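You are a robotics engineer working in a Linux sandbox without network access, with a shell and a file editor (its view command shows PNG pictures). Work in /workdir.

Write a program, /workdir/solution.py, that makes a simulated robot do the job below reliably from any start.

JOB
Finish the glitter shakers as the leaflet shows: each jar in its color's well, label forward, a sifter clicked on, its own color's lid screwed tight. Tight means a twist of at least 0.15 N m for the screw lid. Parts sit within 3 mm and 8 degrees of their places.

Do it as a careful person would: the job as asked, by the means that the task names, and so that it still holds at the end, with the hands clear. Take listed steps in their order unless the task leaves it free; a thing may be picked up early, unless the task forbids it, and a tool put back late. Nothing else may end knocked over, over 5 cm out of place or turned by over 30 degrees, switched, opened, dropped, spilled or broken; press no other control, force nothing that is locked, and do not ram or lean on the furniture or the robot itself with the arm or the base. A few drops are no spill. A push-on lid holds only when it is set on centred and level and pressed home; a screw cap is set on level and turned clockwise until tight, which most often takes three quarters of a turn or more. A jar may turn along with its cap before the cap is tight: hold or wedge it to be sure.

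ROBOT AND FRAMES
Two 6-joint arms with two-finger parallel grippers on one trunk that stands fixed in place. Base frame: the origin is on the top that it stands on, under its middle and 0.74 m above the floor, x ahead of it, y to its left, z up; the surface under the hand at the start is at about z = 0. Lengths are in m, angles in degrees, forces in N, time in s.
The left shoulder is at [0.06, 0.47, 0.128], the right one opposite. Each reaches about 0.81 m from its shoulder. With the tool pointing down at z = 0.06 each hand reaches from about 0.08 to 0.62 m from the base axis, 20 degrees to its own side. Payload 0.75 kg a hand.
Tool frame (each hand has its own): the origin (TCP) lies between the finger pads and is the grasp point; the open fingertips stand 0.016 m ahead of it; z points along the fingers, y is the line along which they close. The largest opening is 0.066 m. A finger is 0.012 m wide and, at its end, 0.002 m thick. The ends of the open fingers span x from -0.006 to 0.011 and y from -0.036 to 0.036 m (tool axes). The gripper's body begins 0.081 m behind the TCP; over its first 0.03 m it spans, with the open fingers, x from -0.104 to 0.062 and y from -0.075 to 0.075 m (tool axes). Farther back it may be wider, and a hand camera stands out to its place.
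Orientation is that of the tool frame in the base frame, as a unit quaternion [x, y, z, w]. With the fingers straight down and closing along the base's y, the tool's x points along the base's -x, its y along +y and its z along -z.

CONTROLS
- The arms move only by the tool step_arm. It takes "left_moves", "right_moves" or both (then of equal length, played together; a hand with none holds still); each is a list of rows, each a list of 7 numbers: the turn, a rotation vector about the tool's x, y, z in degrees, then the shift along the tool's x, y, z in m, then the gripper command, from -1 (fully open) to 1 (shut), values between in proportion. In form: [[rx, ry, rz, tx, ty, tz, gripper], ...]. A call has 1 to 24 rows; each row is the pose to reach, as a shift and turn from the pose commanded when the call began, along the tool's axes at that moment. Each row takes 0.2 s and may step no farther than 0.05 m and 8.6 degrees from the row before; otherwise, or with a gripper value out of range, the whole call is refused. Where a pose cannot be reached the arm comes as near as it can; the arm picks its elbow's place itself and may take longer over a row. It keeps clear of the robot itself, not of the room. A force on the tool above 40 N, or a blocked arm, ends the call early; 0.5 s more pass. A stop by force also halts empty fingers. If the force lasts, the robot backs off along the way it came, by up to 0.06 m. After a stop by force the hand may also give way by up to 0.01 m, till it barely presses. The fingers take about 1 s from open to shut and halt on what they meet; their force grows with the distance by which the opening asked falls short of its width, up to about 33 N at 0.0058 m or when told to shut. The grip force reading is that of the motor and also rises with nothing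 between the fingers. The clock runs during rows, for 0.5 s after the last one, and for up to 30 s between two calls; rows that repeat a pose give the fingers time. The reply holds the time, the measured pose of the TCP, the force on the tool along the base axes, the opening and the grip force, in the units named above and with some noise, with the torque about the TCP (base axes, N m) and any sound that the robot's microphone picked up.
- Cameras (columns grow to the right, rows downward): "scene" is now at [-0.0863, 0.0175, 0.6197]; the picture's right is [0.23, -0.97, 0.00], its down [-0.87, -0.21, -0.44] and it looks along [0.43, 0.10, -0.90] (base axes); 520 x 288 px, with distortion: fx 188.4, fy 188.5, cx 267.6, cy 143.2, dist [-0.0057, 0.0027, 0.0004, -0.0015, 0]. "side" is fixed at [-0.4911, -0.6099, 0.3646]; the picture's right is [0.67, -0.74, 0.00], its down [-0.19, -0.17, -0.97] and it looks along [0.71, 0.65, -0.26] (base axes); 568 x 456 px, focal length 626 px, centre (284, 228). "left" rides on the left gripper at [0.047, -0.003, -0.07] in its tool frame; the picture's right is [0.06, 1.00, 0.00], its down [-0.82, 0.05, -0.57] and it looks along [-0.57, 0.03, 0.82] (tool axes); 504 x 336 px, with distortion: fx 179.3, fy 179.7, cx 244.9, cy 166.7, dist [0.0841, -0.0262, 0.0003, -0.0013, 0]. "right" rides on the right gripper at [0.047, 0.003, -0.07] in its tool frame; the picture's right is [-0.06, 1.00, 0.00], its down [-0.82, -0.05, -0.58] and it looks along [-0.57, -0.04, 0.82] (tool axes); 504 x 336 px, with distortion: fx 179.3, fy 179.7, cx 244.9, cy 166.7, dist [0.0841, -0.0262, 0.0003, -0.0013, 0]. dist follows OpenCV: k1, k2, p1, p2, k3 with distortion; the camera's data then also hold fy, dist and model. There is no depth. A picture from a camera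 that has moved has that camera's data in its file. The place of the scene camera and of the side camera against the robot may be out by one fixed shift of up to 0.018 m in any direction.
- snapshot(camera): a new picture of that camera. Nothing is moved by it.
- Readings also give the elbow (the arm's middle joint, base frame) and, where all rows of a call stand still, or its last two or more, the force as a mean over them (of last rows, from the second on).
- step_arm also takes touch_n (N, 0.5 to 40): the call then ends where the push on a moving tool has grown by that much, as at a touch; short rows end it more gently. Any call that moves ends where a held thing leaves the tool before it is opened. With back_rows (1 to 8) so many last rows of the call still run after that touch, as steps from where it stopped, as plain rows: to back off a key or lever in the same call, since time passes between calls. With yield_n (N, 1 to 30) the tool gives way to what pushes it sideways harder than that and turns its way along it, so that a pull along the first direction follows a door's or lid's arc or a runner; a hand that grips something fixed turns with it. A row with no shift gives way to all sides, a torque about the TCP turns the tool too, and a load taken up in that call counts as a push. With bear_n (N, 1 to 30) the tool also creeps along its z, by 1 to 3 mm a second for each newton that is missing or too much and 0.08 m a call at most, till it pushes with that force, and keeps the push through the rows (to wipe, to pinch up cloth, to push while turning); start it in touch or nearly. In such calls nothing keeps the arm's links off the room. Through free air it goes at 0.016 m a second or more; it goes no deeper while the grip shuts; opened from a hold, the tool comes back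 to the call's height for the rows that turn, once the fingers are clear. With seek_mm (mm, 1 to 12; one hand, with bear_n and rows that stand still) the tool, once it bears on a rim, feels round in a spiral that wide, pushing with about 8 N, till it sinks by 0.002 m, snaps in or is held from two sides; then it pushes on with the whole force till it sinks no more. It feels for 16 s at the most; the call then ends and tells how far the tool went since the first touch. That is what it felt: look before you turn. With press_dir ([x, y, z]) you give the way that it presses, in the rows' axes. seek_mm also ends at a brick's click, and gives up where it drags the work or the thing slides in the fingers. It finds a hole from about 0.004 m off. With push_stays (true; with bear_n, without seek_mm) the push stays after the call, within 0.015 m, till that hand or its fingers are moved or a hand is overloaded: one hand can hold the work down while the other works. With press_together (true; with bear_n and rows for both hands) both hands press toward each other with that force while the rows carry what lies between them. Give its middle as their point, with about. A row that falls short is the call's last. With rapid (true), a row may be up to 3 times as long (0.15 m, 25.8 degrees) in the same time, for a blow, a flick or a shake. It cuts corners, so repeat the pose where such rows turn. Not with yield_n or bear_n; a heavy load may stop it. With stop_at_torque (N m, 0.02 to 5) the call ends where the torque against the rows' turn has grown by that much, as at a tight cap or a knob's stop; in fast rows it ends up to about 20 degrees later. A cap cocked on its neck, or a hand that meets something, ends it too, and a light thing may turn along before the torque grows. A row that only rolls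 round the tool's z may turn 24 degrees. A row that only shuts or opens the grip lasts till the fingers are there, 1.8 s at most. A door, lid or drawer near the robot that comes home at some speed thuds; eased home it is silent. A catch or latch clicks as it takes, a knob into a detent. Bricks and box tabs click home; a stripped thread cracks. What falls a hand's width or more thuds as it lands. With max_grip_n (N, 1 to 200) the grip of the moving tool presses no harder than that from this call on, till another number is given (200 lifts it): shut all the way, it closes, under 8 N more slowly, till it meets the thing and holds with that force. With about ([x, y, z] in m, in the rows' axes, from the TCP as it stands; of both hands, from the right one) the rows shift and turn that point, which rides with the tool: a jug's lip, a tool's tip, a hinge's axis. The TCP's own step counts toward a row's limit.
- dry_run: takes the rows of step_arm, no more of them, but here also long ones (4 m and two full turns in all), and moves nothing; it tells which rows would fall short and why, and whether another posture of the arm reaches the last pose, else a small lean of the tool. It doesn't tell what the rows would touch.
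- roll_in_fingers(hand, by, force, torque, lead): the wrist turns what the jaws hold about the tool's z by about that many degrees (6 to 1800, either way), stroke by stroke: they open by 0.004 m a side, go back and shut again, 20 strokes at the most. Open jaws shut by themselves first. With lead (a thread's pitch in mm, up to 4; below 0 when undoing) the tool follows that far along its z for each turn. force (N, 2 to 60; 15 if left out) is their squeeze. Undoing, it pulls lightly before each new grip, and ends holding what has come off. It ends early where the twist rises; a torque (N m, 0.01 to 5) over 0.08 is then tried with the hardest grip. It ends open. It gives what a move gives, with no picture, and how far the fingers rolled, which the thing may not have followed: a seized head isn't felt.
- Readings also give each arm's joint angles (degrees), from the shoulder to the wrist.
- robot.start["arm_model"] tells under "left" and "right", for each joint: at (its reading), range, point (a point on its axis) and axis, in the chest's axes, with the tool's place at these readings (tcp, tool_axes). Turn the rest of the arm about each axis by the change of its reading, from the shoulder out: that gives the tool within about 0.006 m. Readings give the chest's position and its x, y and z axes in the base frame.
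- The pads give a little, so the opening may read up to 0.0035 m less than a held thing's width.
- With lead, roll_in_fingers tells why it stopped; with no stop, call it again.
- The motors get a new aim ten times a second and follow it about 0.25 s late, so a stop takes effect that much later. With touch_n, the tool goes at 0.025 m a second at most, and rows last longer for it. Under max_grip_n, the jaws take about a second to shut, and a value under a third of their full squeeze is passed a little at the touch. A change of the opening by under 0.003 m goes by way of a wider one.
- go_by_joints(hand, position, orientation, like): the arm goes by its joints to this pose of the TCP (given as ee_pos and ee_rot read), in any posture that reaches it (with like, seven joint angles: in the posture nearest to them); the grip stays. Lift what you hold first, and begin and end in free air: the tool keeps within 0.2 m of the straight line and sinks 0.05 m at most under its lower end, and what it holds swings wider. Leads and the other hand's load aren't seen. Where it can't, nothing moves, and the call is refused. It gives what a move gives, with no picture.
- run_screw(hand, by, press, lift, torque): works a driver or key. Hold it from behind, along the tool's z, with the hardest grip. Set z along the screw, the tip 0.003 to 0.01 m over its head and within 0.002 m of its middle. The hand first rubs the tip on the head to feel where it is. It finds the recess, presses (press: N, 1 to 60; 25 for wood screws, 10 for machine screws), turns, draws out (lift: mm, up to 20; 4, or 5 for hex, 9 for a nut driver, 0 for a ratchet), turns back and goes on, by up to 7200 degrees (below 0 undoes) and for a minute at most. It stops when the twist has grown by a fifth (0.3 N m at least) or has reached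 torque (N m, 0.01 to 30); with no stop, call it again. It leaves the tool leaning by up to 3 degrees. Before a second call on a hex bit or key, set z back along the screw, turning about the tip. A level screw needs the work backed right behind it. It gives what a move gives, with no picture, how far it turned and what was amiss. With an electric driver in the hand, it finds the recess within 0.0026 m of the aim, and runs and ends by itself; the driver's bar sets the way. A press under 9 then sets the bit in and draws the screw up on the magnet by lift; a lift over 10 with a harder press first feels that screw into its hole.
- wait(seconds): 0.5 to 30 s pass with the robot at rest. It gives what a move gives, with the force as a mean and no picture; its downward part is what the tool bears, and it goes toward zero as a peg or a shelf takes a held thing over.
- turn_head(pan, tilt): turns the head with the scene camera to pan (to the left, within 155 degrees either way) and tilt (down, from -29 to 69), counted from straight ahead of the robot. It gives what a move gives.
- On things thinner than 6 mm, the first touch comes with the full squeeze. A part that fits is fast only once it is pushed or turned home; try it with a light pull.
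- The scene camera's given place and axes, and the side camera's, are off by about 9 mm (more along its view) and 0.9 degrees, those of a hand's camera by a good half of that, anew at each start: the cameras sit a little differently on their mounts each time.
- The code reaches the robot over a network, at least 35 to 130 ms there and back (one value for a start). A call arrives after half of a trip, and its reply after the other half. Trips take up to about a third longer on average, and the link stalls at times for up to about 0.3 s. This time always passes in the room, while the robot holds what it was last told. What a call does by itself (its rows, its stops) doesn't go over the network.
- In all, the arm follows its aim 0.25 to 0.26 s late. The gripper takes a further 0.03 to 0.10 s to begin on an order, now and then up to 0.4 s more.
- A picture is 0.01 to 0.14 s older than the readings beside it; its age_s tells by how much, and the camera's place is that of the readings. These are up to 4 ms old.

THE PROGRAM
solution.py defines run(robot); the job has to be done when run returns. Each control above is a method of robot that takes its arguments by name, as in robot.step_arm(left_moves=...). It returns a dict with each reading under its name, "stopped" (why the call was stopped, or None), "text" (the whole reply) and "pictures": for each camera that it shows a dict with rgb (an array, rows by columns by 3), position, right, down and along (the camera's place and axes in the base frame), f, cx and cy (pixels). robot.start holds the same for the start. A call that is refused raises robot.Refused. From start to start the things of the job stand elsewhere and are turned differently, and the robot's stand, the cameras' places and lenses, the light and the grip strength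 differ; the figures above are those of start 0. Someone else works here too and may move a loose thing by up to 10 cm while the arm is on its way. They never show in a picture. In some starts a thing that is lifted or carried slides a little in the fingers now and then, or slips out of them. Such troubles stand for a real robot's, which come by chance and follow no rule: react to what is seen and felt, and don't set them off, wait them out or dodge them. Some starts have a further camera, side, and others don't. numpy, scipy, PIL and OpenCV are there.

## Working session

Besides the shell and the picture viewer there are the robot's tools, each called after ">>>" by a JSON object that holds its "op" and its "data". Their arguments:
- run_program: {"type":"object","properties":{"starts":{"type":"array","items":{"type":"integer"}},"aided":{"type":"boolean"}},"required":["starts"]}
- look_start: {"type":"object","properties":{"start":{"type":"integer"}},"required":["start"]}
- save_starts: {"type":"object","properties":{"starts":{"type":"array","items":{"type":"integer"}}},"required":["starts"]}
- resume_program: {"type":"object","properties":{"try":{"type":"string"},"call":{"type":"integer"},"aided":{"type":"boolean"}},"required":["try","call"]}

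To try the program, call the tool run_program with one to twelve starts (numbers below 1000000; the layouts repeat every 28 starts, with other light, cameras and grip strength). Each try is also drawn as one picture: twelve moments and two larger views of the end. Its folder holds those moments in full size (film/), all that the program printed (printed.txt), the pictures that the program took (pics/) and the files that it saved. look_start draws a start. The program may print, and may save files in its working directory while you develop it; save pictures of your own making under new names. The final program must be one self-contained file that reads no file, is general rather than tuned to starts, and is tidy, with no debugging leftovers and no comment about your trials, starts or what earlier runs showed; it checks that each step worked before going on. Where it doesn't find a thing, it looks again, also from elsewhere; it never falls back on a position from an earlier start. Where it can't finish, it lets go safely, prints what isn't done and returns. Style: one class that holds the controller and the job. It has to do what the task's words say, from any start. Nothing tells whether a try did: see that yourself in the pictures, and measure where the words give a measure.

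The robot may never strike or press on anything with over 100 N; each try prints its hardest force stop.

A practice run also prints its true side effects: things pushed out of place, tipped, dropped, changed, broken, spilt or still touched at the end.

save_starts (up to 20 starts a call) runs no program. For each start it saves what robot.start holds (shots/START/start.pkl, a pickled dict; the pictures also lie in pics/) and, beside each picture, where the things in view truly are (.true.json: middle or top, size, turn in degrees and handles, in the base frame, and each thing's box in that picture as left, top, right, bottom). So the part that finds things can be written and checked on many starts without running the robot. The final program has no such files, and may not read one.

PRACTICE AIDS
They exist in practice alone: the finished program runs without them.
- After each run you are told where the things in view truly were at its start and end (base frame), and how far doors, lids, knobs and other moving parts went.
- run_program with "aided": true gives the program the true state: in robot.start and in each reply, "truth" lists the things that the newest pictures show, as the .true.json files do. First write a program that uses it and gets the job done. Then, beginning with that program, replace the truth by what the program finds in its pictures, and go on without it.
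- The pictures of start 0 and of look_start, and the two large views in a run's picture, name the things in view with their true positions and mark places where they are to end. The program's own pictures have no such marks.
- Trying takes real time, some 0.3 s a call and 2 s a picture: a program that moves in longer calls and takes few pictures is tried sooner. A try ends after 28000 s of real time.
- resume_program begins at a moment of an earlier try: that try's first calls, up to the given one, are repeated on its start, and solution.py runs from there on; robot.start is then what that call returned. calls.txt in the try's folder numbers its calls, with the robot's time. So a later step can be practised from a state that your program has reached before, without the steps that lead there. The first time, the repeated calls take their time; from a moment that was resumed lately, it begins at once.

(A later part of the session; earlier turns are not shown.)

>>> {"op": "run_program", "data": {"starts": [244,272,300,224,225,226,227,228,229,230,231,233], "aided": true}}

```text
start 244: the program ran to its end; ended at 471 s after 305 calls; force stops 0; side effects: none; picture: runs/023_start244/film.png
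truly, at the start (base frame, m): shaker caddy middle [0.191, 0.147, 0.019], turned -178.0 degrees; glitter jar middle [0.308, 0.395, 0.048], turned 162.0 degrees; glitter jar middle [0.413, 0.171, 0.044], turned 70.0 degrees; glitter jar middle [0.42, 0.299, 0.048], turned 88.0 degrees; glitter jar middle [0.406, 0.016, 0.044], turned 83.0 degrees; sifter middle [0.468, 0.026, 0.005], turned -72.0 degrees; screw lid middle [0.222, -0.106, 0.011], turned -145.0 degrees; sifter middle [0.465, -0.076, 0.005], turned 18.0 degrees; screw lid middle [0.557, -0.237, 0.011], turned 111.0 degrees; sifter middle [0.163, 0.049, 0.005], turned -68.0 degrees; screw lid middle [0.276, -0.211, 0.015], turned 5.0 degrees; sifter middle [0.222, -0.192, 0.01], turned 0.0 degrees; screw lid middle [0.292, -0.048, 0.011], turned 95.0 degrees; jar tray middle [0.36, 0.36, 0.005], turned -97.0 degrees; lid tray middle [0.365, -0.235, 0.005], turned -90.0 degrees; shaker leaflet middle [0.627, 0.055, 0.133], turned -90.0 degrees
truly, at the end (base frame, m): shaker caddy middle [0.191, 0.147, 0.019], turned -178.0 degrees; glitter jar middle [0.308, 0.395, 0.048], turned 162.0 degrees; glitter jar middle [0.413, 0.171, 0.044], turned 70.0 degrees; glitter jar middle [0.42, 0.299, 0.048], turned 88.0 degrees; glitter jar middle [0.406, 0.016, 0.044], turned 83.0 degrees; sifter middle [0.468, 0.026, 0.005], turned -72.0 degrees; screw lid middle [0.222, -0.106, 0.011], turned -145.0 degrees; sifter middle [0.465, -0.076, 0.005], turned 18.0 degrees; screw lid middle [0.557, -0.237, 0.011], turned 111.0 degrees; sifter middle [0.163, 0.049, 0.005], turned -68.0 degrees; screw lid middle [0.278, -0.215, 0.015], turned 3.0 degrees; sifter middle [0.121, -0.03, 0.005], turned 93.0 degrees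; screw lid middle [0.292, -0.048, 0.011], turned 95.0 degrees; purple sock middle [0.063, -0.79, 0.004], its own corners (two of the hem, then the upper outer ends) [[0.162, -0.683, 0.005], [0.009, -0.752, 0.005], [-0.002, -0.927, 0.006], [0.055, -0.927, 0.007]], the middle of its top edge [0.081, -0.767, 0.001], 100% lying open; purple sock middle [0.283, -0.79, 0.004], its own corners (two of the hem, then the upper outer ends) [[0.382, -0.682, 0.005], [0.229, -0.752, 0.005], [0.218, -0.927, 0.006], [0.275, -0.927, 0.007]], the middle of its top edge [0.301, -0.767, 0.001], 100% lying open
0 home; #172 a sifter sticks on a tray's rim; #258 the sifter had to be worked off a tray's rim

start 272: the program ran to its end; ended at 297 s after 213 calls; force stops 0; side effects: none; picture: runs/023_start272/film.png
truly, at the start (base frame, m): shaker caddy middle [0.191, 0.147, 0.019], turned -178.0 degrees; glitter jar middle [0.308, 0.395, 0.048], turned 162.0 degrees; glitter jar middle [0.413, 0.171, 0.044], turned 70.0 degrees; glitter jar middle [0.42, 0.299, 0.048], turned 88.0 degrees; glitter jar middle [0.406, 0.016, 0.044], turned 83.0 degrees; sifter middle [0.468, 0.026, 0.005], turned -72.0 degrees; screw lid middle [0.222, -0.106, 0.011], turned -145.0 degrees; sifter middle [0.465, -0.076, 0.005], turned 18.0 degrees; screw lid middle [0.557, -0.237, 0.011], turned 111.0 degrees; sifter middle [0.163, 0.049, 0.005], turned -68.0 degrees; screw lid middle [0.276, -0.211, 0.015], turned 5.0 degrees; sifter middle [0.222, -0.192, 0.01], turned 0.0 degrees; screw lid middle [0.292, -0.048, 0.011], turned 95.0 degrees; jar tray middle [0.36, 0.36, 0.005], turned -97.0 degrees; lid tray middle [0.365, -0.235, 0.005], turned -90.0 degrees; shaker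 leaflet middle [0.627, 0.055, 0.133], turned -90.0 degrees
truly, at the end (base frame, m): shaker caddy middle [0.191, 0.147, 0.019], turned -178.0 degrees; glitter jar middle [0.308, 0.395, 0.048], turned 162.0 degrees; glitter jar middle [0.423, 0.19, 0.044], turned 53.0 degrees; glitter jar middle [0.42, 0.299, 0.048], turned 88.0 degrees; glitter jar middle [0.407, 0.15, 0.044], turned 56.0 degrees; sifter middle [0.468, 0.026, 0.005], turned -72.0 degrees; screw lid middle [0.239, -0.105, 0.011], turned -141.0 degrees; sifter middle [0.465, -0.076, 0.005], turned 18.0 degrees; screw lid middle [0.557, -0.237, 0.011], turned 111.0 degrees; sifter middle [0.163, 0.049, 0.005], turned -68.0 degrees; screw lid middle [0.375, -0.24, 0.018], turned -46.0 degrees; sifter middle [0.213, -0.003, 0.044], turned -31.0 degrees; screw lid middle [0.292, -0.049, 0.01], turned 94.0 degrees; purple sock middle [0.063, -0.79, 0.004], its own corners (two of the hem, then the upper outer ends) [[0.162, -0.683, 0.005], [0.009, -0.752, 0.005], [-0.002, -0.927, 0.006], [0.055, -0.927, 0.007]], the middle of its top edge [0.081, -0.767, 0.001], 100% lying open; purple sock middle [0.283, -0.79, 0.004], its own corners (two of the hem, then the upper outer ends) [[0.382, -0.682, 0.005], [0.229, -0.752, 0.005], [0.218, -0.927, 0.006], [0.275, -0.927, 0.007]], the middle of its top edge [0.301, -0.767, 0.001], 100% lying open
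0 home; #177 something is in the way of the sifter

start 300: the program ran to its end; ended at 464 s after 312 calls; force stops 0; side effects: none; picture: runs/023_start300/film.png
truly, at the start (base frame, m): shaker caddy middle [0.191, 0.147, 0.019], turned -178.0 degrees; glitter jar middle [0.308, 0.395, 0.048], turned 162.0 degrees; glitter jar middle [0.413, 0.171, 0.044], turned 70.0 degrees; glitter jar middle [0.42, 0.299, 0.048], turned 88.0 degrees; glitter jar middle [0.406, 0.016, 0.044], turned 83.0 degrees; sifter middle [0.468, 0.026, 0.005], turned -72.0 degrees; screw lid middle [0.222, -0.106, 0.011], turned -145.0 degrees; sifter middle [0.465, -0.076, 0.005], turned 18.0 degrees; screw lid middle [0.557, -0.237, 0.011], turned 111.0 degrees; sifter middle [0.163, 0.049, 0.005], turned -68.0 degrees; screw lid middle [0.276, -0.211, 0.015], turned 5.0 degrees; sifter middle [0.222, -0.192, 0.01], turned 0.0 degrees; screw lid middle [0.292, -0.048, 0.011], turned 95.0 degrees; jar tray middle [0.36, 0.36, 0.005], turned -97.0 degrees; lid tray middle [0.365, -0.235, 0.005], turned -90.0 degrees; shaker leaflet middle [0.627, 0.055, 0.133], turned -90.0 degrees
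truly, at the end (base frame, m): shaker caddy middle [0.191, 0.147, 0.019], turned -178.0 degrees; glitter jar middle [0.308, 0.395, 0.048], turned 162.0 degrees; glitter jar middle [0.413, 0.171, 0.044], turned 70.0 degrees; glitter jar middle [0.42, 0.299, 0.048], turned 88.0 degrees; glitter jar middle [0.406, 0.016, 0.044], turned 83.0 degrees; sifter middle [0.468, 0.026, 0.005], turned -72.0 degrees; screw lid middle [0.222, -0.106, 0.011], turned -145.0 degrees; sifter middle [0.465, -0.076, 0.005], turned 18.0 degrees; screw lid middle [0.557, -0.237, 0.011], turned 111.0 degrees; sifter middle [0.163, 0.049, 0.005], turned -68.0 degrees; screw lid middle [0.28, -0.219, 0.015], turned 3.0 degrees; sifter middle [0.121, -0.03, 0.005], turned 102.0 degrees; screw lid middle [0.292, -0.048, 0.011], turned 95.0 degrees; purple sock middle [0.063, -0.79, 0.004], its own corners (two of the hem, then the upper outer ends) [[0.162, -0.683, 0.005], [0.009, -0.752, 0.005], [-0.002, -0.927, 0.006], [0.055, -0.927, 0.007]], the middle of its top edge [0.081, -0.767, 0.001], 100% lying open; purple sock middle [0.283, -0.79, 0.004], its own corners (two of the hem, then the upper outer ends) [[0.382, -0.682, 0.005], [0.229, -0.752, 0.005], [0.218, -0.927, 0.006], [0.275, -0.927, 0.007]], the middle of its top edge [0.301, -0.767, 0.001], 100% lying open; teal t-shirt middle [0.443, -0.47, 0.032], its own corners (two of the hem, then the upper outer ends) [[0.364, -0.475, 0.001], [0.436, -0.466, 0.001], [0.493, -0.569, 0.001], [0.388, -0.394, 0.001]], the middle of its top edge [0.527, -0.493, 0.005], 20% lying open
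0 home; #163 a sifter sticks on a tray's rim; #256 the sifter had to be worked off a tray's rim

start 224: the program ran to its end; ended at 1287 s after 986 calls; force stops 0; side effects: none; picture: runs/023_start224/film.png
truly, at the start (base frame, m): shaker caddy middle [0.32, 0.064, 0.019], turned -54.0 degrees; glitter jar middle [0.341, 0.408, 0.048], turned 18.0 degrees; glitter jar middle [0.148, 0.268, 0.044], turned 48.0 degrees; glitter jar middle [0.254, 0.306, 0.048], turned -142.0 degrees; glitter jar middle [0.086, 0.04, 0.044], turned 7.0 degrees; sifter middle [0.034, -0.114, 0.005], turned -1.0 degrees; screw lid middle [0.034, -0.264, 0.011], turned -11.0 degrees; sifter middle [0.276, -0.371, 0.005], turned 79.0 degrees; screw lid middle [0.386, -0.196, 0.015], turned 123.0 degrees; sifter middle [0.215, -0.192, 0.009], turned -112.0 degrees; screw lid middle [0.147, -0.03, 0.011], turned 155.0 degrees; sifter middle [0.285, -0.264, 0.009], turned -62.0 degrees; screw lid middle [0.349, -0.277, 0.015], turned 90.0 degrees; shaker leaflet middle [0.57, 0.05, 0.133], turned -90.0 degrees; lid tray middle [0.315, -0.235, 0.005], turned -90.0 degrees; jar tray middle [0.326, 0.348, 0.005], turned -96.0 degrees
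truly, at the end (base frame, m): shaker caddy middle [0.32, 0.064, 0.019], turned -55.0 degrees; glitter jar middle [0.257, 0.152, 0.054], turned -59.0 degrees; glitter jar middle [0.299, 0.094, 0.054], turned -58.0 degrees; glitter jar middle [0.34, 0.036, 0.054], turned -56.0 degrees; glitter jar middle [0.382, -0.024, 0.054], turned -58.0 degrees; sifter middle [0.257, 0.152, 0.094], turned -79.0 degrees; screw lid middle [0.257, 0.152, 0.091], turned 147.0 degrees; sifter middle [0.34, 0.036, 0.094], turned 51.0 degrees; screw lid middle [0.299, 0.094, 0.091], turned -19.0 degrees; sifter middle [0.382, -0.024, 0.094], turned -12.0 degrees; screw lid middle [0.34, 0.036, 0.091], turned -12.0 degrees; sifter middle [0.299, 0.094, 0.094], turned 8.0 degrees; screw lid middle [0.382, -0.024, 0.091], turned -152.0 degrees; purple sock middle [0.233, -0.79, 0.004], its own corners (two of the hem, then the upper outer ends) [[0.332, -0.683, 0.005], [0.178, -0.752, 0.005], [0.168, -0.927, 0.006], [0.225, -0.927, 0.007]], the middle of its top edge [0.251, -0.767, 0.001], 100% lying open; purple sock middle [0.013, -0.79, 0.004], its own corners (two of the hem, then the upper outer ends) [[0.112, -0.683, 0.005], [-0.042, -0.752, 0.005], [-0.052, -0.927, 0.006], [0.005, -0.927, 0.007]], the middle of its top edge [0.031, -0.767, 0.001], 100% lying open; teal t-shirt middle [0.393, -0.471, 0.032], its own corners (two of the hem, then the upper outer ends) [[0.314, -0.475, 0.001], [0.386, -0.467, 0.001], [0.442, -0.569, 0.001], [0.338, -0.394, 0.001]], the middle of its top edge [0.477, -0.493, 0.005], 20% lying open
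12 home;

start 225: the program ran to its end; ended at 1400 s after 1097 calls; force stops 0; side effects: none; picture: runs/023_start225/film.png
truly, at the start (base frame, m): shaker caddy middle [0.249, 0.051, 0.019], turned -179.0 degrees; glitter jar middle [0.316, 0.15, 0.044], turned 139.0 degrees; glitter jar middle [0.12, 0.28, 0.044], turned -65.0 degrees; glitter jar middle [0.259, 0.333, 0.048], turned 169.0 degrees; glitter jar middle [0.42, 0.288, 0.044], turned 129.0 degrees; sifter middle [0.289, -0.33, 0.009], turned -65.0 degrees; screw lid middle [0.247, -0.078, 0.011], turned 148.0 degrees; sifter middle [0.066, -0.071, 0.005], turned -7.0 degrees; screw lid middle [-0.001, -0.205, 0.011], turned 147.0 degrees; sifter middle [0.099, -0.184, 0.005], turned 6.0 degrees; screw lid middle [0.342, -0.263, 0.015], turned 101.0 degrees; sifter middle [0.278, -0.22, 0.009], turned -157.0 degrees; screw lid middle [0.146, -0.064, 0.011], turned -156.0 degrees; shaker leaflet middle [0.52, 0.0, 0.133], turned -90.0 degrees; jar tray middle [0.26, 0.285, 0.005], turned -90.0 degrees; lid tray middle [0.265, -0.285, 0.005], turned -90.0 degrees
truly, at the end (base frame, m): shaker caddy middle [0.249, 0.052, 0.019], turned -180.0 degrees; glitter jar middle [0.358, 0.052, 0.054], turned 177.0 degrees; glitter jar middle [0.286, 0.052, 0.054], turned 177.0 degrees; glitter jar middle [0.213, 0.051, 0.054], turned 176.0 degrees; glitter jar middle [0.142, 0.051, 0.054], turned 177.0 degrees; sifter middle [0.142, 0.051, 0.094], turned -57.0 degrees; screw lid middle [0.358, 0.052, 0.091], turned -27.0 degrees; sifter middle [0.213, 0.051, 0.094], turned -6.0 degrees; screw lid middle [0.286, 0.052, 0.091], turned -8.0 degrees; sifter middle [0.358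, 0.052, 0.094], turned 162.0 degrees; screw lid middle [0.213, 0.051, 0.091], turned -113.0 degrees; sifter middle [0.286, 0.052, 0.094], turned 78.0 degrees; screw lid middle [0.142, 0.051, 0.091], turned 35.0 degrees; purple sock middle [0.183, -0.84, 0.004], its own corners (two of the hem, then the upper outer ends) [[0.282, -0.732, 0.005], [0.129, -0.802, 0.005], [0.118, -0.977, 0.006], [0.175, -0.977, 0.007]], the middle of its top edge [0.201, -0.817, 0.001], 100% lying open; purple sock middle [-0.037, -0.84, 0.004], its own corners (two of the hem, then the upper outer ends) [[0.062, -0.733, 0.005], [-0.091, -0.802, 0.005], [-0.102, -0.977, 0.006], [-0.045, -0.977, 0.007]], the middle of its top edge [-0.019, -0.817, 0.001], 100% lying open; teal t-shirt middle [0.343, -0.521, 0.032], its own corners (two of the hem, then the upper outer ends) [[0.264, -0.525, 0.001], [0.336, -0.517, 0.001], [0.393, -0.619, 0.001], [0.288, -0.444, 0.001]], the middle of its top edge [0.427, -0.543, 0.005], 20% lying open
12 home;

start 226: the program ran to its end; ended at 1437 s after 1120 calls; force stops 0; side effects: none; picture: runs/023_start226/film.png
truly, at the start (base frame, m): shaker caddy middle [0.295, -0.052, 0.019], turned 1.0 degrees; glitter jar middle [0.315, 0.291, 0.048], turned 89.0 degrees; glitter jar middle [0.169, 0.248, 0.044], turned -105.0 degrees; glitter jar middle [0.445, 0.105, 0.044], turned -176.0 degrees; glitter jar middle [0.505, 0.378, 0.044], turned 67.0 degrees; sifter middle [0.241, -0.216, 0.009], turned 132.0 degrees; screw lid middle [0.083, -0.124, 0.011], turned 151.0 degrees; sifter middle [0.276, 0.135, 0.005], turned -35.0 degrees; screw lid middle [0.163, -0.181, 0.011], turned -95.0 degrees; sifter middle [0.451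, -0.31, 0.009], turned -113.0 degrees; screw lid middle [0.326, -0.206, 0.015], turned 121.0 degrees; sifter middle [0.458, -0.243, 0.009], turned -76.0 degrees; screw lid middle [0.634, -0.279, 0.011], turned 158.0 degrees; lid tray middle [0.365, -0.235, 0.005], turned -90.0 degrees; shaker leaflet middle [0.62, 0.045, 0.133], turned -90.0 degrees; teal t-shirt middle [0.443, -0.47, 0.032], its own corners (two of the hem, then the upper outer ends) [[0.364, -0.475, 0.001], [0.436, -0.466, 0.001], [0.493, -0.569, 0.001], [0.388, -0.394, 0.001]], the middle of its top edge [0.527, -0.493, 0.005], 20% lying open
truly, at the end (base frame, m): shaker caddy middle [0.295, -0.051, 0.019], turned 1.0 degrees; glitter jar middle [0.187, -0.053, 0.054], turned -3.0 degrees; glitter jar middle [0.259, -0.052, 0.054], turned -3.0 degrees; glitter jar middle [0.331, -0.051, 0.054], turned -2.0 degrees; glitter jar middle [0.403, -0.05, 0.054], turned -3.0 degrees; sifter middle [0.259, -0.052, 0.094], turned -156.0 degrees; screw lid middle [0.187, -0.053, 0.091], turned -48.0 degrees; sifter middle [0.403, -0.05, 0.094], turned 48.0 degrees; screw lid middle [0.259, -0.052, 0.091], turned 68.0 degrees; sifter middle [0.331, -0.051, 0.094], turned -97.0 degrees; screw lid middle [0.331, -0.051, 0.091], turned -48.0 degrees; sifter middle [0.187, -0.053, 0.094], turned -35.0 degrees; screw lid middle [0.403, -0.05, 0.091], turned 64.0 degrees; purple sock middle [0.063, -0.79, 0.004], its own corners (two of the hem, then the upper outer ends) [[0.162, -0.683, 0.005], [0.009, -0.752, 0.005], [-0.002, -0.927, 0.006], [0.055, -0.927, 0.007]], the middle of its top edge [0.081, -0.767, 0.001], 100% lying open; purple sock middle [0.283, -0.79, 0.004], its own corners (two of the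 hem, then the upper outer ends) [[0.382, -0.682, 0.005], [0.229, -0.752, 0.005], [0.218, -0.927, 0.006], [0.275, -0.927, 0.007]], the middle of its top edge [0.301, -0.767, 0.001], 100% lying open
12 home; #364 something is in the way of the jar; #590 the sifter isn't where it was

start 227: the program ran to its end; ended at 1373 s after 1069 calls; force stops 0; side effects: none; picture: runs/023_start227/film.png
truly, at the start (base frame, m): shaker caddy middle [0.328, 0.067, 0.019], turned -90.0 degrees; glitter jar middle [0.503, 0.398, 0.044], turned 57.0 degrees; glitter jar middle [0.275, 0.499, 0.044], turned -10.0 degrees; glitter jar middle [0.223, 0.326, 0.044], turned -112.0 degrees; glitter jar middle [0.352, 0.486, 0.044], turned -75.0 degrees; sifter middle [0.474, -0.311, 0.009], turned 22.0 degrees; screw lid middle [0.237, -0.032, 0.011], turned 130.0 degrees; sifter middle [0.193, 0.059, 0.005], turned -39.0 degrees; screw lid middle [0.182, -0.11, 0.011], turned -64.0 degrees; sifter middle [0.478, -0.243, 0.009], turned -11.0 degrees; screw lid middle [0.108, -0.109, 0.011], turned 122.0 degrees; sifter middle [0.551, -0.267, 0.005], turned 160.0 degrees; screw lid middle [0.457, -0.014, 0.011], turned -23.0 degrees; lid tray middle [0.365, -0.235, 0.005], turned -90.0 degrees; jar tray middle [0.36, 0.335, 0.005], turned -90.0 degrees; shaker leaflet middle [0.62, 0.05, 0.133], turned -90.0 degrees
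truly, at the end (base frame, m): shaker caddy middle [0.329, 0.067, 0.019], turned -90.0 degrees; glitter jar middle [0.328, 0.174, 0.054], turned -92.0 degrees; glitter jar middle [0.328, 0.103, 0.054], turned -94.0 degrees; glitter jar middle [0.328, 0.031, 0.054], turned -93.0 degrees; glitter jar middle [0.329, -0.041, 0.054], turned -89.0 degrees; screw lid middle [0.328, 0.174, 0.091], turned 47.0 degrees; sifter middle [0.328, 0.174, 0.094], turned -14.0 degrees; screw lid middle [0.328, 0.103, 0.091], turned 135.0 degrees; sifter middle [0.329, -0.041, 0.094], turned 36.0 degrees; screw lid middle [0.328, 0.031, 0.091], turned 20.0 degrees; sifter middle [0.328, 0.031, 0.094], turned -52.0 degrees; screw lid middle [0.329, -0.041, 0.091], turned 160.0 degrees; purple sock middle [0.063, -0.79, 0.004], its own corners (two of the hem, then the upper outer ends) [[0.162, -0.683, 0.005], [0.009, -0.752, 0.005], [-0.002, -0.927, 0.006], [0.055, -0.927, 0.007]], the middle of its top edge [0.081, -0.767, 0.001], 100% lying open; purple sock middle [0.283, -0.79, 0.004], its own corners (two of the hem, then the upper outer ends) [[0.382, -0.682, 0.005], [0.229, -0.752, 0.005], [0.218, -0.927, 0.006], [0.275, -0.927, 0.007]], the middle of its top edge [0.301, -0.767, 0.001], 100% lying open
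12 home; #679 the fingers met something on their way down to the lid

start 228: the program ran to its end; ended at 1577 s after 1256 calls; force stops 0; side effects: none; picture: runs/023_start228/film.png
truly, at the start (base frame, m): shaker caddy middle [0.294, 0.071, 0.019], turned 50.0 degrees; glitter jar middle [0.398, 0.5, 0.044], turned -180.0 degrees; glitter jar middle [0.435, 0.266, 0.048], turned -55.0 degrees; glitter jar middle [0.45, 0.371, 0.048], turned -176.0 degrees; glitter jar middle [0.233, 0.332, 0.044], turned 160.0 degrees; sifter middle [0.391, -0.163, 0.009], turned -56.0 degrees; screw lid middle [0.359, -0.242, 0.015], turned -91.0 degrees; sifter middle [0.244, -0.298, 0.009], turned -8.0 degrees; screw lid middle [0.471, 0.084, 0.011], turned -28.0 degrees; sifter middle [0.118, -0.208, 0.005], turned 139.0 degrees; screw lid middle [0.469, -0.086, 0.011], turned 55.0 degrees; sifter middle [0.573, -0.313, 0.005], turned 157.0 degrees; screw lid middle [0.436, -0.266, 0.015], turned 44.0 degrees; lid tray middle [0.365, -0.235, 0.005], turned -90.0 degrees; jar tray middle [0.396, 0.332, 0.005], turned -90.0 degrees; shaker leaflet middle [0.62, 0.05, 0.133], turned -90.0 degrees
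truly, at the end (base frame, m): shaker caddy middle [0.294, 0.069, 0.019], turned 50.0 degrees; glitter jar middle [0.225, -0.014, 0.054], turned 46.0 degrees; glitter jar middle [0.271, 0.041, 0.054], turned 47.0 degrees; glitter jar middle [0.317, 0.097, 0.054], turned 46.0 degrees; glitter jar middle [0.364, 0.151, 0.054], turned 48.0 degrees; sifter middle [0.271, 0.041, 0.094], turned 26.0 degrees; screw lid middle [0.225, -0.014, 0.091], turned 114.0 degrees; sifter middle [0.364, 0.152, 0.094], turned 112.0 degrees; screw lid middle [0.271, 0.041, 0.091], turned 134.0 degrees; sifter middle [0.225, -0.014, 0.094], turned 144.0 degrees; screw lid middle [0.317, 0.097, 0.091], turned -81.0 degrees; sifter middle [0.317, 0.097, 0.094], turned -118.0 degrees; screw lid middle [0.364, 0.152, 0.091], turned -65.0 degrees; purple sock middle [0.063, -0.79, 0.004], its own corners (two of the hem, then the upper outer ends) [[0.162, -0.683, 0.005], [0.009, -0.752, 0.005], [-0.002, -0.927, 0.006], [0.055, -0.927, 0.007]], the middle of its top edge [0.081, -0.767, 0.001], 100% lying open; purple sock middle [0.283, -0.79, 0.004], its own corners (two of the hem, then the upper outer ends) [[0.382, -0.682, 0.005], [0.229, -0.752, 0.005], [0.218, -0.927, 0.006], [0.275, -0.927, 0.007]], the middle of its top edge [0.301, -0.767, 0.001], 100% lying open
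12 home; #403 the jar keeps standing on the rim of its seat; #428 something is in the way of the jar; #461 the jar isn't where it was

start 229: the program ran to its end; ended at 1270 s after 998 calls; force stops 0; side effects: none; picture: runs/023_start229/film.png
truly, at the start (base frame, m): shaker caddy middle [0.28, 0.05, 0.019], turned -90.0 degrees; glitter jar middle [0.329, 0.354, 0.048], turned 34.0 degrees; glitter jar middle [0.186, 0.083, 0.044], turned -160.0 degrees; glitter jar middle [0.094, 0.126, 0.044], turned -95.0 degrees; glitter jar middle [0.369, 0.132, 0.044], turned -108.0 degrees; sifter middle [0.054, -0.102, 0.005], turned 73.0 degrees; screw lid middle [0.206, -0.201, 0.015], turned 155.0 degrees; sifter middle [0.179, -0.03, 0.005], turned -23.0 degrees; screw lid middle [0.366, -0.251, 0.015], turned -65.0 degrees; sifter middle [0.378, -0.072, 0.005], turned 142.0 degrees; screw lid middle [0.138, -0.121, 0.011], turned 77.0 degrees; sifter middle [0.425, 0.052, 0.005], turned -33.0 degrees; screw lid middle [0.285, -0.279, 0.015], turned 68.0 degrees; shaker leaflet middle [0.57, 0.05, 0.133], turned -90.0 degrees; lid tray middle [0.315, -0.235, 0.005], turned -90.0 degrees; jar tray middle [0.291, 0.361, 0.005], turned -72.0 degrees
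truly, at the end (base frame, m): shaker caddy middle [0.28, 0.05, 0.019], turned -90.0 degrees; glitter jar middle [0.28, 0.158, 0.054], turned -94.0 degrees; glitter jar middle [0.28, 0.085, 0.054], turned -91.0 degrees; glitter jar middle [0.28, 0.014, 0.054], turned -94.0 degrees; glitter jar middle [0.28, -0.058, 0.054], turned -93.0 degrees; sifter middle [0.28, -0.058, 0.094], turned 46.0 degrees; screw lid middle [0.28, 0.158, 0.091], turned 44.0 degrees; sifter middle [0.28, 0.158, 0.094], turned 69.0 degrees; screw lid middle [0.28, 0.085, 0.091], turned 159.0 degrees; sifter middle [0.28, 0.014, 0.094], turned -163.0 degrees; screw lid middle [0.28, 0.014, 0.091], turned -114.0 degrees; sifter middle [0.28, 0.085, 0.094], turned -46.0 degrees; screw lid middle [0.28, -0.058, 0.091], turned -95.0 degrees; purple sock middle [0.233, -0.79, 0.004], its own corners (two of the hem, then the upper outer ends) [[0.332, -0.682, 0.005], [0.179, -0.752, 0.005], [0.168, -0.927, 0.006], [0.225, -0.927, 0.007]], the middle of its top edge [0.251, -0.767, 0.001], 100% lying open; purple sock middle [0.013, -0.79, 0.004], its own corners (two of the hem, then the upper outer ends) [[0.112, -0.683, 0.005], [-0.041, -0.752, 0.005], [-0.052, -0.927, 0.006], [0.005, -0.927, 0.007]], the middle of its top edge [0.031, -0.767, 0.001], 100% lying open; teal t-shirt middle [0.393, -0.47, 0.032], its own corners (two of the hem, then the upper outer ends) [[0.314, -0.475, 0.001], [0.386, -0.466, 0.001], [0.443, -0.569, 0.001], [0.338, -0.394, 0.001]], the middle of its top edge [0.477, -0.493, 0.005], 20% lying open
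12 home; #326 the sifter isn't where it was

start 230: the program ran to its end; ended at 1446 s after 1113 calls; force stops 0; side effects: none; picture: runs/023_start230/film.png
truly, at the start (base frame, m): shaker caddy middle [0.318, -0.038, 0.019], turned -86.0 degrees; glitter jar middle [0.118, -0.06, 0.044], turned -30.0 degrees; glitter jar middle [0.223, 0.245, 0.044], turned 26.0 degrees; glitter jar middle [0.408, 0.284, 0.048], turned 96.0 degrees; glitter jar middle [0.134, 0.172, 0.044], turned -172.0 degrees; sifter middle [0.211, -0.035, 0.005], turned -18.0 degrees; screw lid middle [0.21, -0.159, 0.011], turned 162.0 degrees; sifter middle [0.25, -0.295, 0.009], turned -62.0 degrees; screw lid middle [0.336, -0.368, 0.015], turned -19.0 degrees; sifter middle [0.419, -0.347, 0.009], turned -147.0 degrees; screw lid middle [0.558, -0.385, 0.011], turned -170.0 degrees; sifter middle [0.256, -0.46, 0.005], turned -103.0 degrees; screw lid middle [0.466, -0.166, 0.011], turned 99.0 degrees; lid tray middle [0.356, -0.337, 0.005], turned -88.0 degrees; shaker leaflet middle [0.62, -0.05, 0.133], turned -90.0 degrees; jar tray middle [0.385, 0.252, 0.005], turned -86.0 degrees
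truly, at the end (base frame, m): shaker caddy middle [0.318, -0.037, 0.019], turned -86.0 degrees; glitter jar middle [0.309, 0.07, 0.054], turned -88.0 degrees; glitter jar middle [0.315, -0.002, 0.054], turned -89.0 degrees; glitter jar middle [0.321, -0.073, 0.054], turned -90.0 degrees; glitter jar middle [0.327, -0.145, 0.054], turned -88.0 degrees; sifter middle [0.321, -0.073, 0.094], turned -28.0 degrees; screw lid middle [0.309, 0.07, 0.091], turned 3.0 degrees; sifter middle [0.327, -0.145, 0.094], turned -63.0 degrees; screw lid middle [0.315, -0.002, 0.091], turned -172.0 degrees; sifter middle [0.315, -0.002, 0.094], turned -61.0 degrees; screw lid middle [0.321, -0.073, 0.091], turned 51.0 degrees; sifter middle [0.309, 0.07, 0.094], turned 87.0 degrees; screw lid middle [0.327, -0.145, 0.091], turned -78.0 degrees; purple sock middle [0.283, -0.89, 0.004], its own corners (two of the hem, then the upper outer ends) [[0.382, -0.783, 0.005], [0.228, -0.852, 0.005], [0.218, -1.027, 0.006], [0.275, -1.027, 0.007]], the middle of its top edge [0.301, -0.867, 0.001], 100% lying open; purple sock middle [0.063, -0.89, 0.004], its own corners (two of the hem, then the upper outer ends) [[0.162, -0.783, 0.005], [0.008, -0.852, 0.005], [-0.002, -1.027, 0.006], [0.055, -1.027, 0.007]], the middle of its top edge [0.081, -0.867, 0.001], 100% lying open; teal t-shirt middle [0.443, -0.571, 0.032], its own corners (two of the hem, then the upper outer ends) [[0.364, -0.575, 0.001], [0.436, -0.567, 0.001], [0.492, -0.669, 0.001], [0.388, -0.494, 0.001]], the middle of its top edge [0.527, -0.593, 0.005], 20% lying open
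12 home; #240 the white jar didn't go into its well; #633 the sifter isn't where it was; #975 the pink lid didn't go onto its jar

start 231: the program ran to its end; ended at 1551 s after 1139 calls; force stops 0; side effects: none; picture: runs/023_start231/film.png
truly, at the start (base frame, m): shaker caddy middle [0.232, 0.064, 0.019], turned -86.0 degrees; glitter jar middle [0.343, 0.415, 0.048], turned -92.0 degrees; glitter jar middle [0.269, 0.352, 0.048], turned 87.0 degrees; glitter jar middle [0.324, 0.178, 0.044], turned 94.0 degrees; glitter jar middle [0.141, 0.358, 0.044], turned -81.0 degrees; sifter middle [0.099, -0.331, 0.005], turned 65.0 degrees; screw lid middle [0.018, -0.21, 0.011], turned -59.0 degrees; sifter middle [0.2, -0.356, 0.005], turned -39.0 degrees; screw lid middle [0.473, -0.274, 0.011], turned 55.0 degrees; sifter middle [0.148, -0.228, 0.009], turned 101.0 degrees; screw lid middle [0.092, -0.087, 0.011], turned 119.0 degrees; sifter middle [0.356, -0.004, 0.005], turned 96.0 degrees; screw lid middle [0.303, -0.31, 0.015], turned -45.0 degrees; teal t-shirt middle [0.343, -0.471, 0.032], its own corners (two of the hem, then the upper outer ends) [[0.264, -0.475, 0.001], [0.336, -0.467, 0.001], [0.392, -0.569, 0.001], [0.288, -0.394, 0.001]], the middle of its top edge [0.427, -0.493, 0.005], 20% lying open; shaker leaflet middle [0.526, 0.091, 0.133], turned -91.0 degrees; lid tray middle [0.265, -0.235, 0.005], turned -90.0 degrees
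truly, at the end (base frame, m): shaker caddy middle [0.232, 0.064, 0.019], turned -86.0 degrees; glitter jar middle [0.225, 0.171, 0.054], turned -90.0 degrees; glitter jar middle [0.23, 0.099, 0.054], turned -90.0 degrees; glitter jar middle [0.235, 0.028, 0.054], turned -89.0 degrees; glitter jar middle [0.24, -0.044, 0.054], turned -89.0 degrees; sifter middle [0.225, 0.171, 0.094], turned -68.0 degrees; screw lid middle [0.225, 0.171, 0.091], turned 84.0 degrees; sifter middle [0.23, 0.099, 0.094], turned -39.0 degrees; screw lid middle [0.23, 0.099, 0.091], turned -99.0 degrees; sifter middle [0.24, -0.044, 0.094], turned 158.0 degrees; screw lid middle [0.235, 0.028, 0.091], turned -68.0 degrees; sifter middle [0.235, 0.028, 0.094], turned 82.0 degrees; screw lid middle [0.24, -0.044, 0.091], turned 121.0 degrees; purple sock middle [0.183, -0.79, 0.004], its own corners (two of the hem, then the upper outer ends) [[0.282, -0.683, 0.005], [0.128, -0.752, 0.005], [0.118, -0.927, 0.006], [0.175, -0.927, 0.007]], the middle of its top edge [0.201, -0.767, 0.001], 100% lying open; purple sock middle [-0.037, -0.79, 0.004], its own corners (two of the hem, then the upper outer ends) [[0.062, -0.683, 0.005], [-0.092, -0.752, 0.005], [-0.102, -0.927, 0.006], [-0.045, -0.927, 0.007]], the middle of its top edge [-0.019, -0.767, 0.001], 100% lying open; teal t-shirt middle [0.343, -0.471, 0.032], its own corners (two of the hem, then the upper outer ends) [[0.264, -0.475, 0.001], [0.336, -0.467, 0.001], [0.392, -0.569, 0.001], [0.288, -0.394, 0.001]], the middle of its top edge [0.427, -0.493, 0.005], 20% lying open
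12 home; #283 no hand could get at the jar

start 233: the program ran to its end; ended at 1531 s after 1149 calls; force stops 0; side effects: none; picture: runs/023_start233/film.png
truly, at the start (base frame, m): shaker caddy middle [0.244, 0.133, 0.019], turned 156.0 degrees; glitter jar middle [0.222, 0.439, 0.053], turned 3.0 degrees; glitter jar middle [0.264, 0.458, 0.048], turned 8.0 degrees; glitter jar middle [0.299, 0.358, 0.048], turned -149.0 degrees; glitter jar middle [0.435, 0.302, 0.044], turned -15.0 degrees; sifter middle [0.405, -0.033, 0.005], turned 39.0 degrees; screw lid middle [0.205, -0.345, 0.011], turned 178.0 degrees; sifter middle [0.428, -0.207, 0.009], turned 86.0 degrees; screw lid middle [0.323, -0.027, 0.011], turned 112.0 degrees; sifter middle [0.519, -0.253, 0.005], turned 111.0 degrees; screw lid middle [0.271, -0.182, 0.015], turned -6.0 degrees; sifter middle [0.297, -0.119, 0.009], turned -109.0 degrees; screw lid middle [0.344, -0.192, 0.015], turned 99.0 degrees; lid tray middle [0.315, -0.185, 0.005], turned -90.0 degrees; shaker leaflet middle [0.57, 0.1, 0.133], turned -90.0 degrees; teal t-shirt middle [0.393, -0.421, 0.032], its own corners (two of the hem, then the upper outer ends) [[0.314, -0.425, 0.001], [0.386, -0.417, 0.001], [0.442, -0.519, 0.001], [0.338, -0.344, 0.001]], the middle of its top edge [0.477, -0.443, 0.005], 20% lying open
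truly, at the end (base frame, m): shaker caddy middle [0.244, 0.132, 0.019], turned 156.0 degrees; glitter jar middle [0.343, 0.089, 0.054], turned 153.0 degrees; glitter jar middle [0.277, 0.118, 0.054], turned 154.0 degrees; glitter jar middle [0.211, 0.147, 0.054], turned 154.0 degrees; glitter jar middle [0.145, 0.176, 0.054], turned 154.0 degrees; sifter middle [0.343, 0.089, 0.094], turned 65.0 degrees; screw lid middle [0.343, 0.089, 0.091], turned 26.0 degrees; sifter middle [0.277, 0.118, 0.094], turned 134.0 degrees; screw lid middle [0.277, 0.118, 0.091], turned -70.0 degrees; sifter middle [0.211, 0.147, 0.094], turned 148.0 degrees; screw lid middle [0.211, 0.147, 0.091], turned -158.0 degrees; sifter middle [0.145, 0.176, 0.094], turned -111.0 degrees; screw lid middle [0.145, 0.176, 0.091], turned -70.0 degrees; purple sock middle [0.233, -0.74, 0.004], its own corners (two of the hem, then the upper outer ends) [[0.332, -0.633, 0.005], [0.178, -0.702, 0.005], [0.168, -0.877, 0.006], [0.225, -0.877, 0.007]], the middle of its top edge [0.251, -0.717, 0.001], 100% lying open; purple sock middle [0.013, -0.74, 0.004], its own corners (two of the hem, then the upper outer ends) [[0.112, -0.633, 0.005], [-0.042, -0.702, 0.005], [-0.052, -0.877, 0.006], [0.005, -0.877, 0.007]], the middle of its top edge [0.031, -0.717, 0.001], 100% lying open
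12 home; #290 the jar isn't where it was
```

```bash
cd /workdir; cut -c1-200 runs/023_start272/out.txt | head -24; echo; cut -c1-210 runs/023_start244/out.txt | grep -v 'uf left' | awk 'NR>18' | grep -v 'locate' | awk '{if ($0 ~ /uf right/) {n++; if (n%4==1) print} else print}' | head -40; grep -vc ' ok ' tmp/rl1.txt; wc -l tmp/rl1.txt; grep -v ' ok ' tmp/rl1.txt | cut -c1-420
```

```text
#137 176s survey [True, True] cad(190,147) tra(366,-235) tra(360,362) lea(626,57) jarpi(307,396) jarpu(406,17) jargr(420,301) lidgr(276,-211) lidwh(558,-237) sif(222,-192) sif(162,49) sif(465,-75) lid
#137 176s TAKE sif right for 0 gap 54 h 2.5 pitch 0 [ 221.65 -192.2     4.29]
#142 206s   locate sif True 0.89 [-0.17  0.2  -0.17] z 4.1
#142 206s   locate tra True 0.99 [ 1.25  0.52 -0.03] z 0.0
#142 206s   locate lidgr True 0.99 [-0.05 -0.08  0.03] z 3.7
#146 210s   lower [12.25  1.  ] off [-0.16  0.05  1.26] Fz 1.3 
#159 223s   shut True 34.8 gf 34
#163 226s DELIVER 0
#163 226s STAND sif [120. -30.   0.]
#167 231s   load  [-3.52  0.05  1.76]
#177 240s   lower [26. 18. 10.  4. -2.] off [-4.   -0.6   6.71] Fz 14.8 
Trying again, as something is in the way of the sifter.
#177 240s TROUBLE something is in the way of the sifter
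#197 268s   locate cad False 0.11 [0. 0. 0.] z 0.0
#197 268s   locate cad True 0.99 [-0.44  0.01 -0.  ] z 0.0
#197 268s   locate tra False -0.00 [0. 0. 0.] z 0.0
#197 268s   locate tra False 0.08 [0. 0. 0.] z 0.0
#197 268s   forget lidgr
#197 268s   forget sifno
#197 268s   forget lidpi
#197 268s   forget lidpu
#197 268s   stock 4 jarpi(307,396) jarpu(406,17) jargr(420,301) lidwh(558,-237) sifno(465,-75) sifno(468,27) jarwh(413,172)
#197 268s DELIVER 0
#197 268s STAND sif [210.   0.   0.]

#203 287s   shut True 33.9 gf 33
#219 313s   uf right sif ([0.225, -0.195, 0.01], 1, [0.005, 0.015]) tray ([0.367, -0.241, 0.005], 0, -91.0) FR [ 3.6 -3.2 -7.9] FL [-2.1  6.2 20.9] z 23.7 zl 18.0 gap 33.9 
#226 326s   uf right sif ([0.225, -0.196, 0.013], 1, [0.007, 0.018]) tray ([0.367, -0.243, 0.006], 0, -92.0) FR [  1.8  -0.2 -11.8] FL [-3.6  7.1 21.2] z 25.8 zl 18.7 gap 33.9 
#230 336s   uf right sif ([0.225, -0.195, 0.014], 1, [0.008, 0.019]) tray ([0.367, -0.243, 0.006], 0, -92.0) FR [  1.5  -1.2 -10.7] FL [-2.4  4.  21. ] z 27.0 zl 18.9 gap 33.9 
#234 347s   uf right sif ([0.225, -0.195, 0.014], 1, [0.009, 0.02]) tray ([0.367, -0.243, 0.006], 1, -92.0) FR [  0.7  -2.1 -11.1] FL [-1.4  3.1 20.7] z 27.9 zl 19.1 gap 33.9 
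#238 357s   uf right sif ([0.225, -0.195, 0.015], 1, [0.01, 0.02]) tray ([0.367, -0.243, 0.007], 1, -92.0) FR [  1.5  -0.9 -11.2] FL [-0.4  2.4 22.4] z 28.4 zl 19.1 gap 33.9 
#243 368s   uf right sif ([0.225, -0.195, 0.016], 1, [0.01, 0.021]) tray ([0.367, -0.243, 0.007], 1, -92.0) FR [  0.8  -1.4 -12.3] FL [-1.1  2.2 21.5] z 29.3 zl 19.2 gap 33.9 
#247 379s   uf right sif ([0.225, -0.195, 0.016], 1, [0.011, 0.022]) tray ([0.367, -0.243, 0.007], 1, -92.0) FR [  1.1  -0.5 -11.5] FL [-1.6  2.6 22. ] z 29.8 zl 19.3 gap 33.9 
#251 389s   uf right sif ([0.225, -0.195, 0.017], 1, [0.012, 0.022]) tray ([0.367, -0.243, 0.007], 1, -92.0) FR [  0.5  -0.1 -11.1] FL [ 0.1  1.4 21.5] z 30.3 zl 19.3 gap 33.9 
#252 392s before push sif ([0.225, -0.195, 0.017], 12, [0.007, 0.026]) tray ([0.366, -0.243, 0.005], 0, -92.0) FR [ 0.6 -2.  -7.5] FL [-0.7  2.2 20.8] z 30.6 zl 18.0 gap 34.1 
#256 399s   forget sif
#258 400s after push sif ([0.201, -0.197, 0.005], 0, [0.0, 0.01]) tray ([0.366, -0.243, 0.005], 0, -92.0) FR [ 1.2  2.4 -0.8] FL [ 0.4  0.2 21.4] z 29.6 zl 18.0 gap 43.9 
Trying again, as the sifter had to be worked off a tray's rim.
#258 400s TROUBLE the sifter had to be worked off a tray's rim
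#277 432s   stock 2 jarpi(307,396) jarpu(408,19) lidgr(279,-215) jargr(420,301) lidwh(559,-236) sifno(162,50) sifno(466,-75) sifno(469,27) lidpu(292,-47) lidpi(223,-106) jarwh(413,172) sif(202,-197)
#277 432s TAKE sif right for 0 gap 54 h 2.5 pitch 0 [ 201.86 -197.1    -0.32]
#286 443s   lower [12.25  1.  ] off [-0.26 -0.12  1.06] Fz 0.7 
#290 447s   shut True 34.8 gf 32
#291 448s DELIVER 0
#291 448s STAND sif [120. -30.   0.]
#295 455s   load  [-0.32  0.23  0.75]
#300 459s   lower [26. 18. 10.  4. -2.] off [-0.31 -0.46 -0.74] Fz 8.0 
Not in place: the pink jar, the white jar, the green jar, the purple jar, the pink jar's sifter, the white jar's sifter, the green jar's sifter, the purple jar's sifter, the pink jar's lid, the white jar's lid,
16
154 tmp/rl1.txt
no leaflet 6
6 3 cad [ 0.42 -0.03] 103 [('jar', 'green', [0.257, -0.003]), ('sifter', None, [0.202, -0.21]), ('sifter', None, [0.448, -0.318]), ('sifter', None, [0.327, -0.092])] 242s lJ lJ [lack 3 room 12] > rJ lJ > rJ DRAG DRAG DRAG DRAG {'Trying again, as no hand could get at the jar.': 5}
21 12 cad [0.2 0.1] 171 [] 13s lJ lJ lJ DRAG lJ(r0.9) lS rS > lS rS(p22) > lS rS > lS lL rL > lL rL > lL rL > lL {'Trying again, as no hand could get at the jar.': 2}
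27 7 cad [0.39 0.06] -63 [('sifter', None, [0.289, -0.199]), ('lid', 'pink', [0.064, -0.148]), ('lid', 'white', [0.649, -0.287]), ('lid', 'green', [0.459, -0.221])] 266s lJ lJ lJ(p10) > lJ lJ > rJ lS rS > lS rS > lS DRAG DRAG DRAG DRAG DRAG {'Trying again, as no hand could get at the sifter.': 6}
32 12 cad [0.34 0.05] -85 [] 7s lJ lJ lJ > rJ lJ(p22) > lJ > lJ lS lS lS rS rL rL rL(p10) > lL rL > lL {'Trying again, as no hand could get at the jar.': 1}
no leaflet 6
no leaflet 6
81 9 cad [ 0.36 -0.05] -175 [('jar', 'pink', [0.34, 0.195]), ('sifter', None, [0.484, -0.41]), ('lid', 'pink', [0.612, -0.376])] 221s rJ rJ lJ > rJ DRAG DRAG DRAG DRAG DRAG DRAG DRAG DRAG DRAG rS rS rS rL rL rL {'Trying again, as no hand could get at the jar.': 10}
no leaflet 6
105 12 cad [0.24 0.1 ] -86 [] 7s lJ lJ lJ(p32) > lJ lJ(p32)(r2.4) > lJ > lJ lS rS rS rS > lS lL rL rL rL > lL {'Trying again, as no hand could get at the jar.': 1}
108 12 cad [0.27 0.12] -13 [] 7s lJ lJ lJ(p10) > lJ DRAG lJ(r2.5) lS lS rS > lS rS > lS lL rL > lL rL > lL rL > lL {'Trying again, as no hand could get at the jar.': 2}
no leaflet 6
139 11 cad [0.38 0.03] 96 [('lid', 'white', [0.232, -0.022])] 275s lJ lJ lJ [lack 1 room 16] rJ rS rS lS rS(p22) > lS rL rL > lL rL > lL DRAG DRAG DRAG DRAG DRAG DRAG DRAG DRAG {'Trying again, as no hand could get at the lid.': 9}
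no leaflet 6
148 9 cad [ 0.29 -0.01] 5 [('jar', 'purple', [0.248, 0.503]), ('sifter', None, [0.479, 0.134]), ('lid', 'purple', [0.43, -0.102])] 114s lJ lJ rJ DRAG DRAG DRAG DRAG DRAG DRAG DRAG DRAG DRAG rS rS rS rL rL rL {'Trying again, as no hand could get at the jar.': 10}
142 of 147
```

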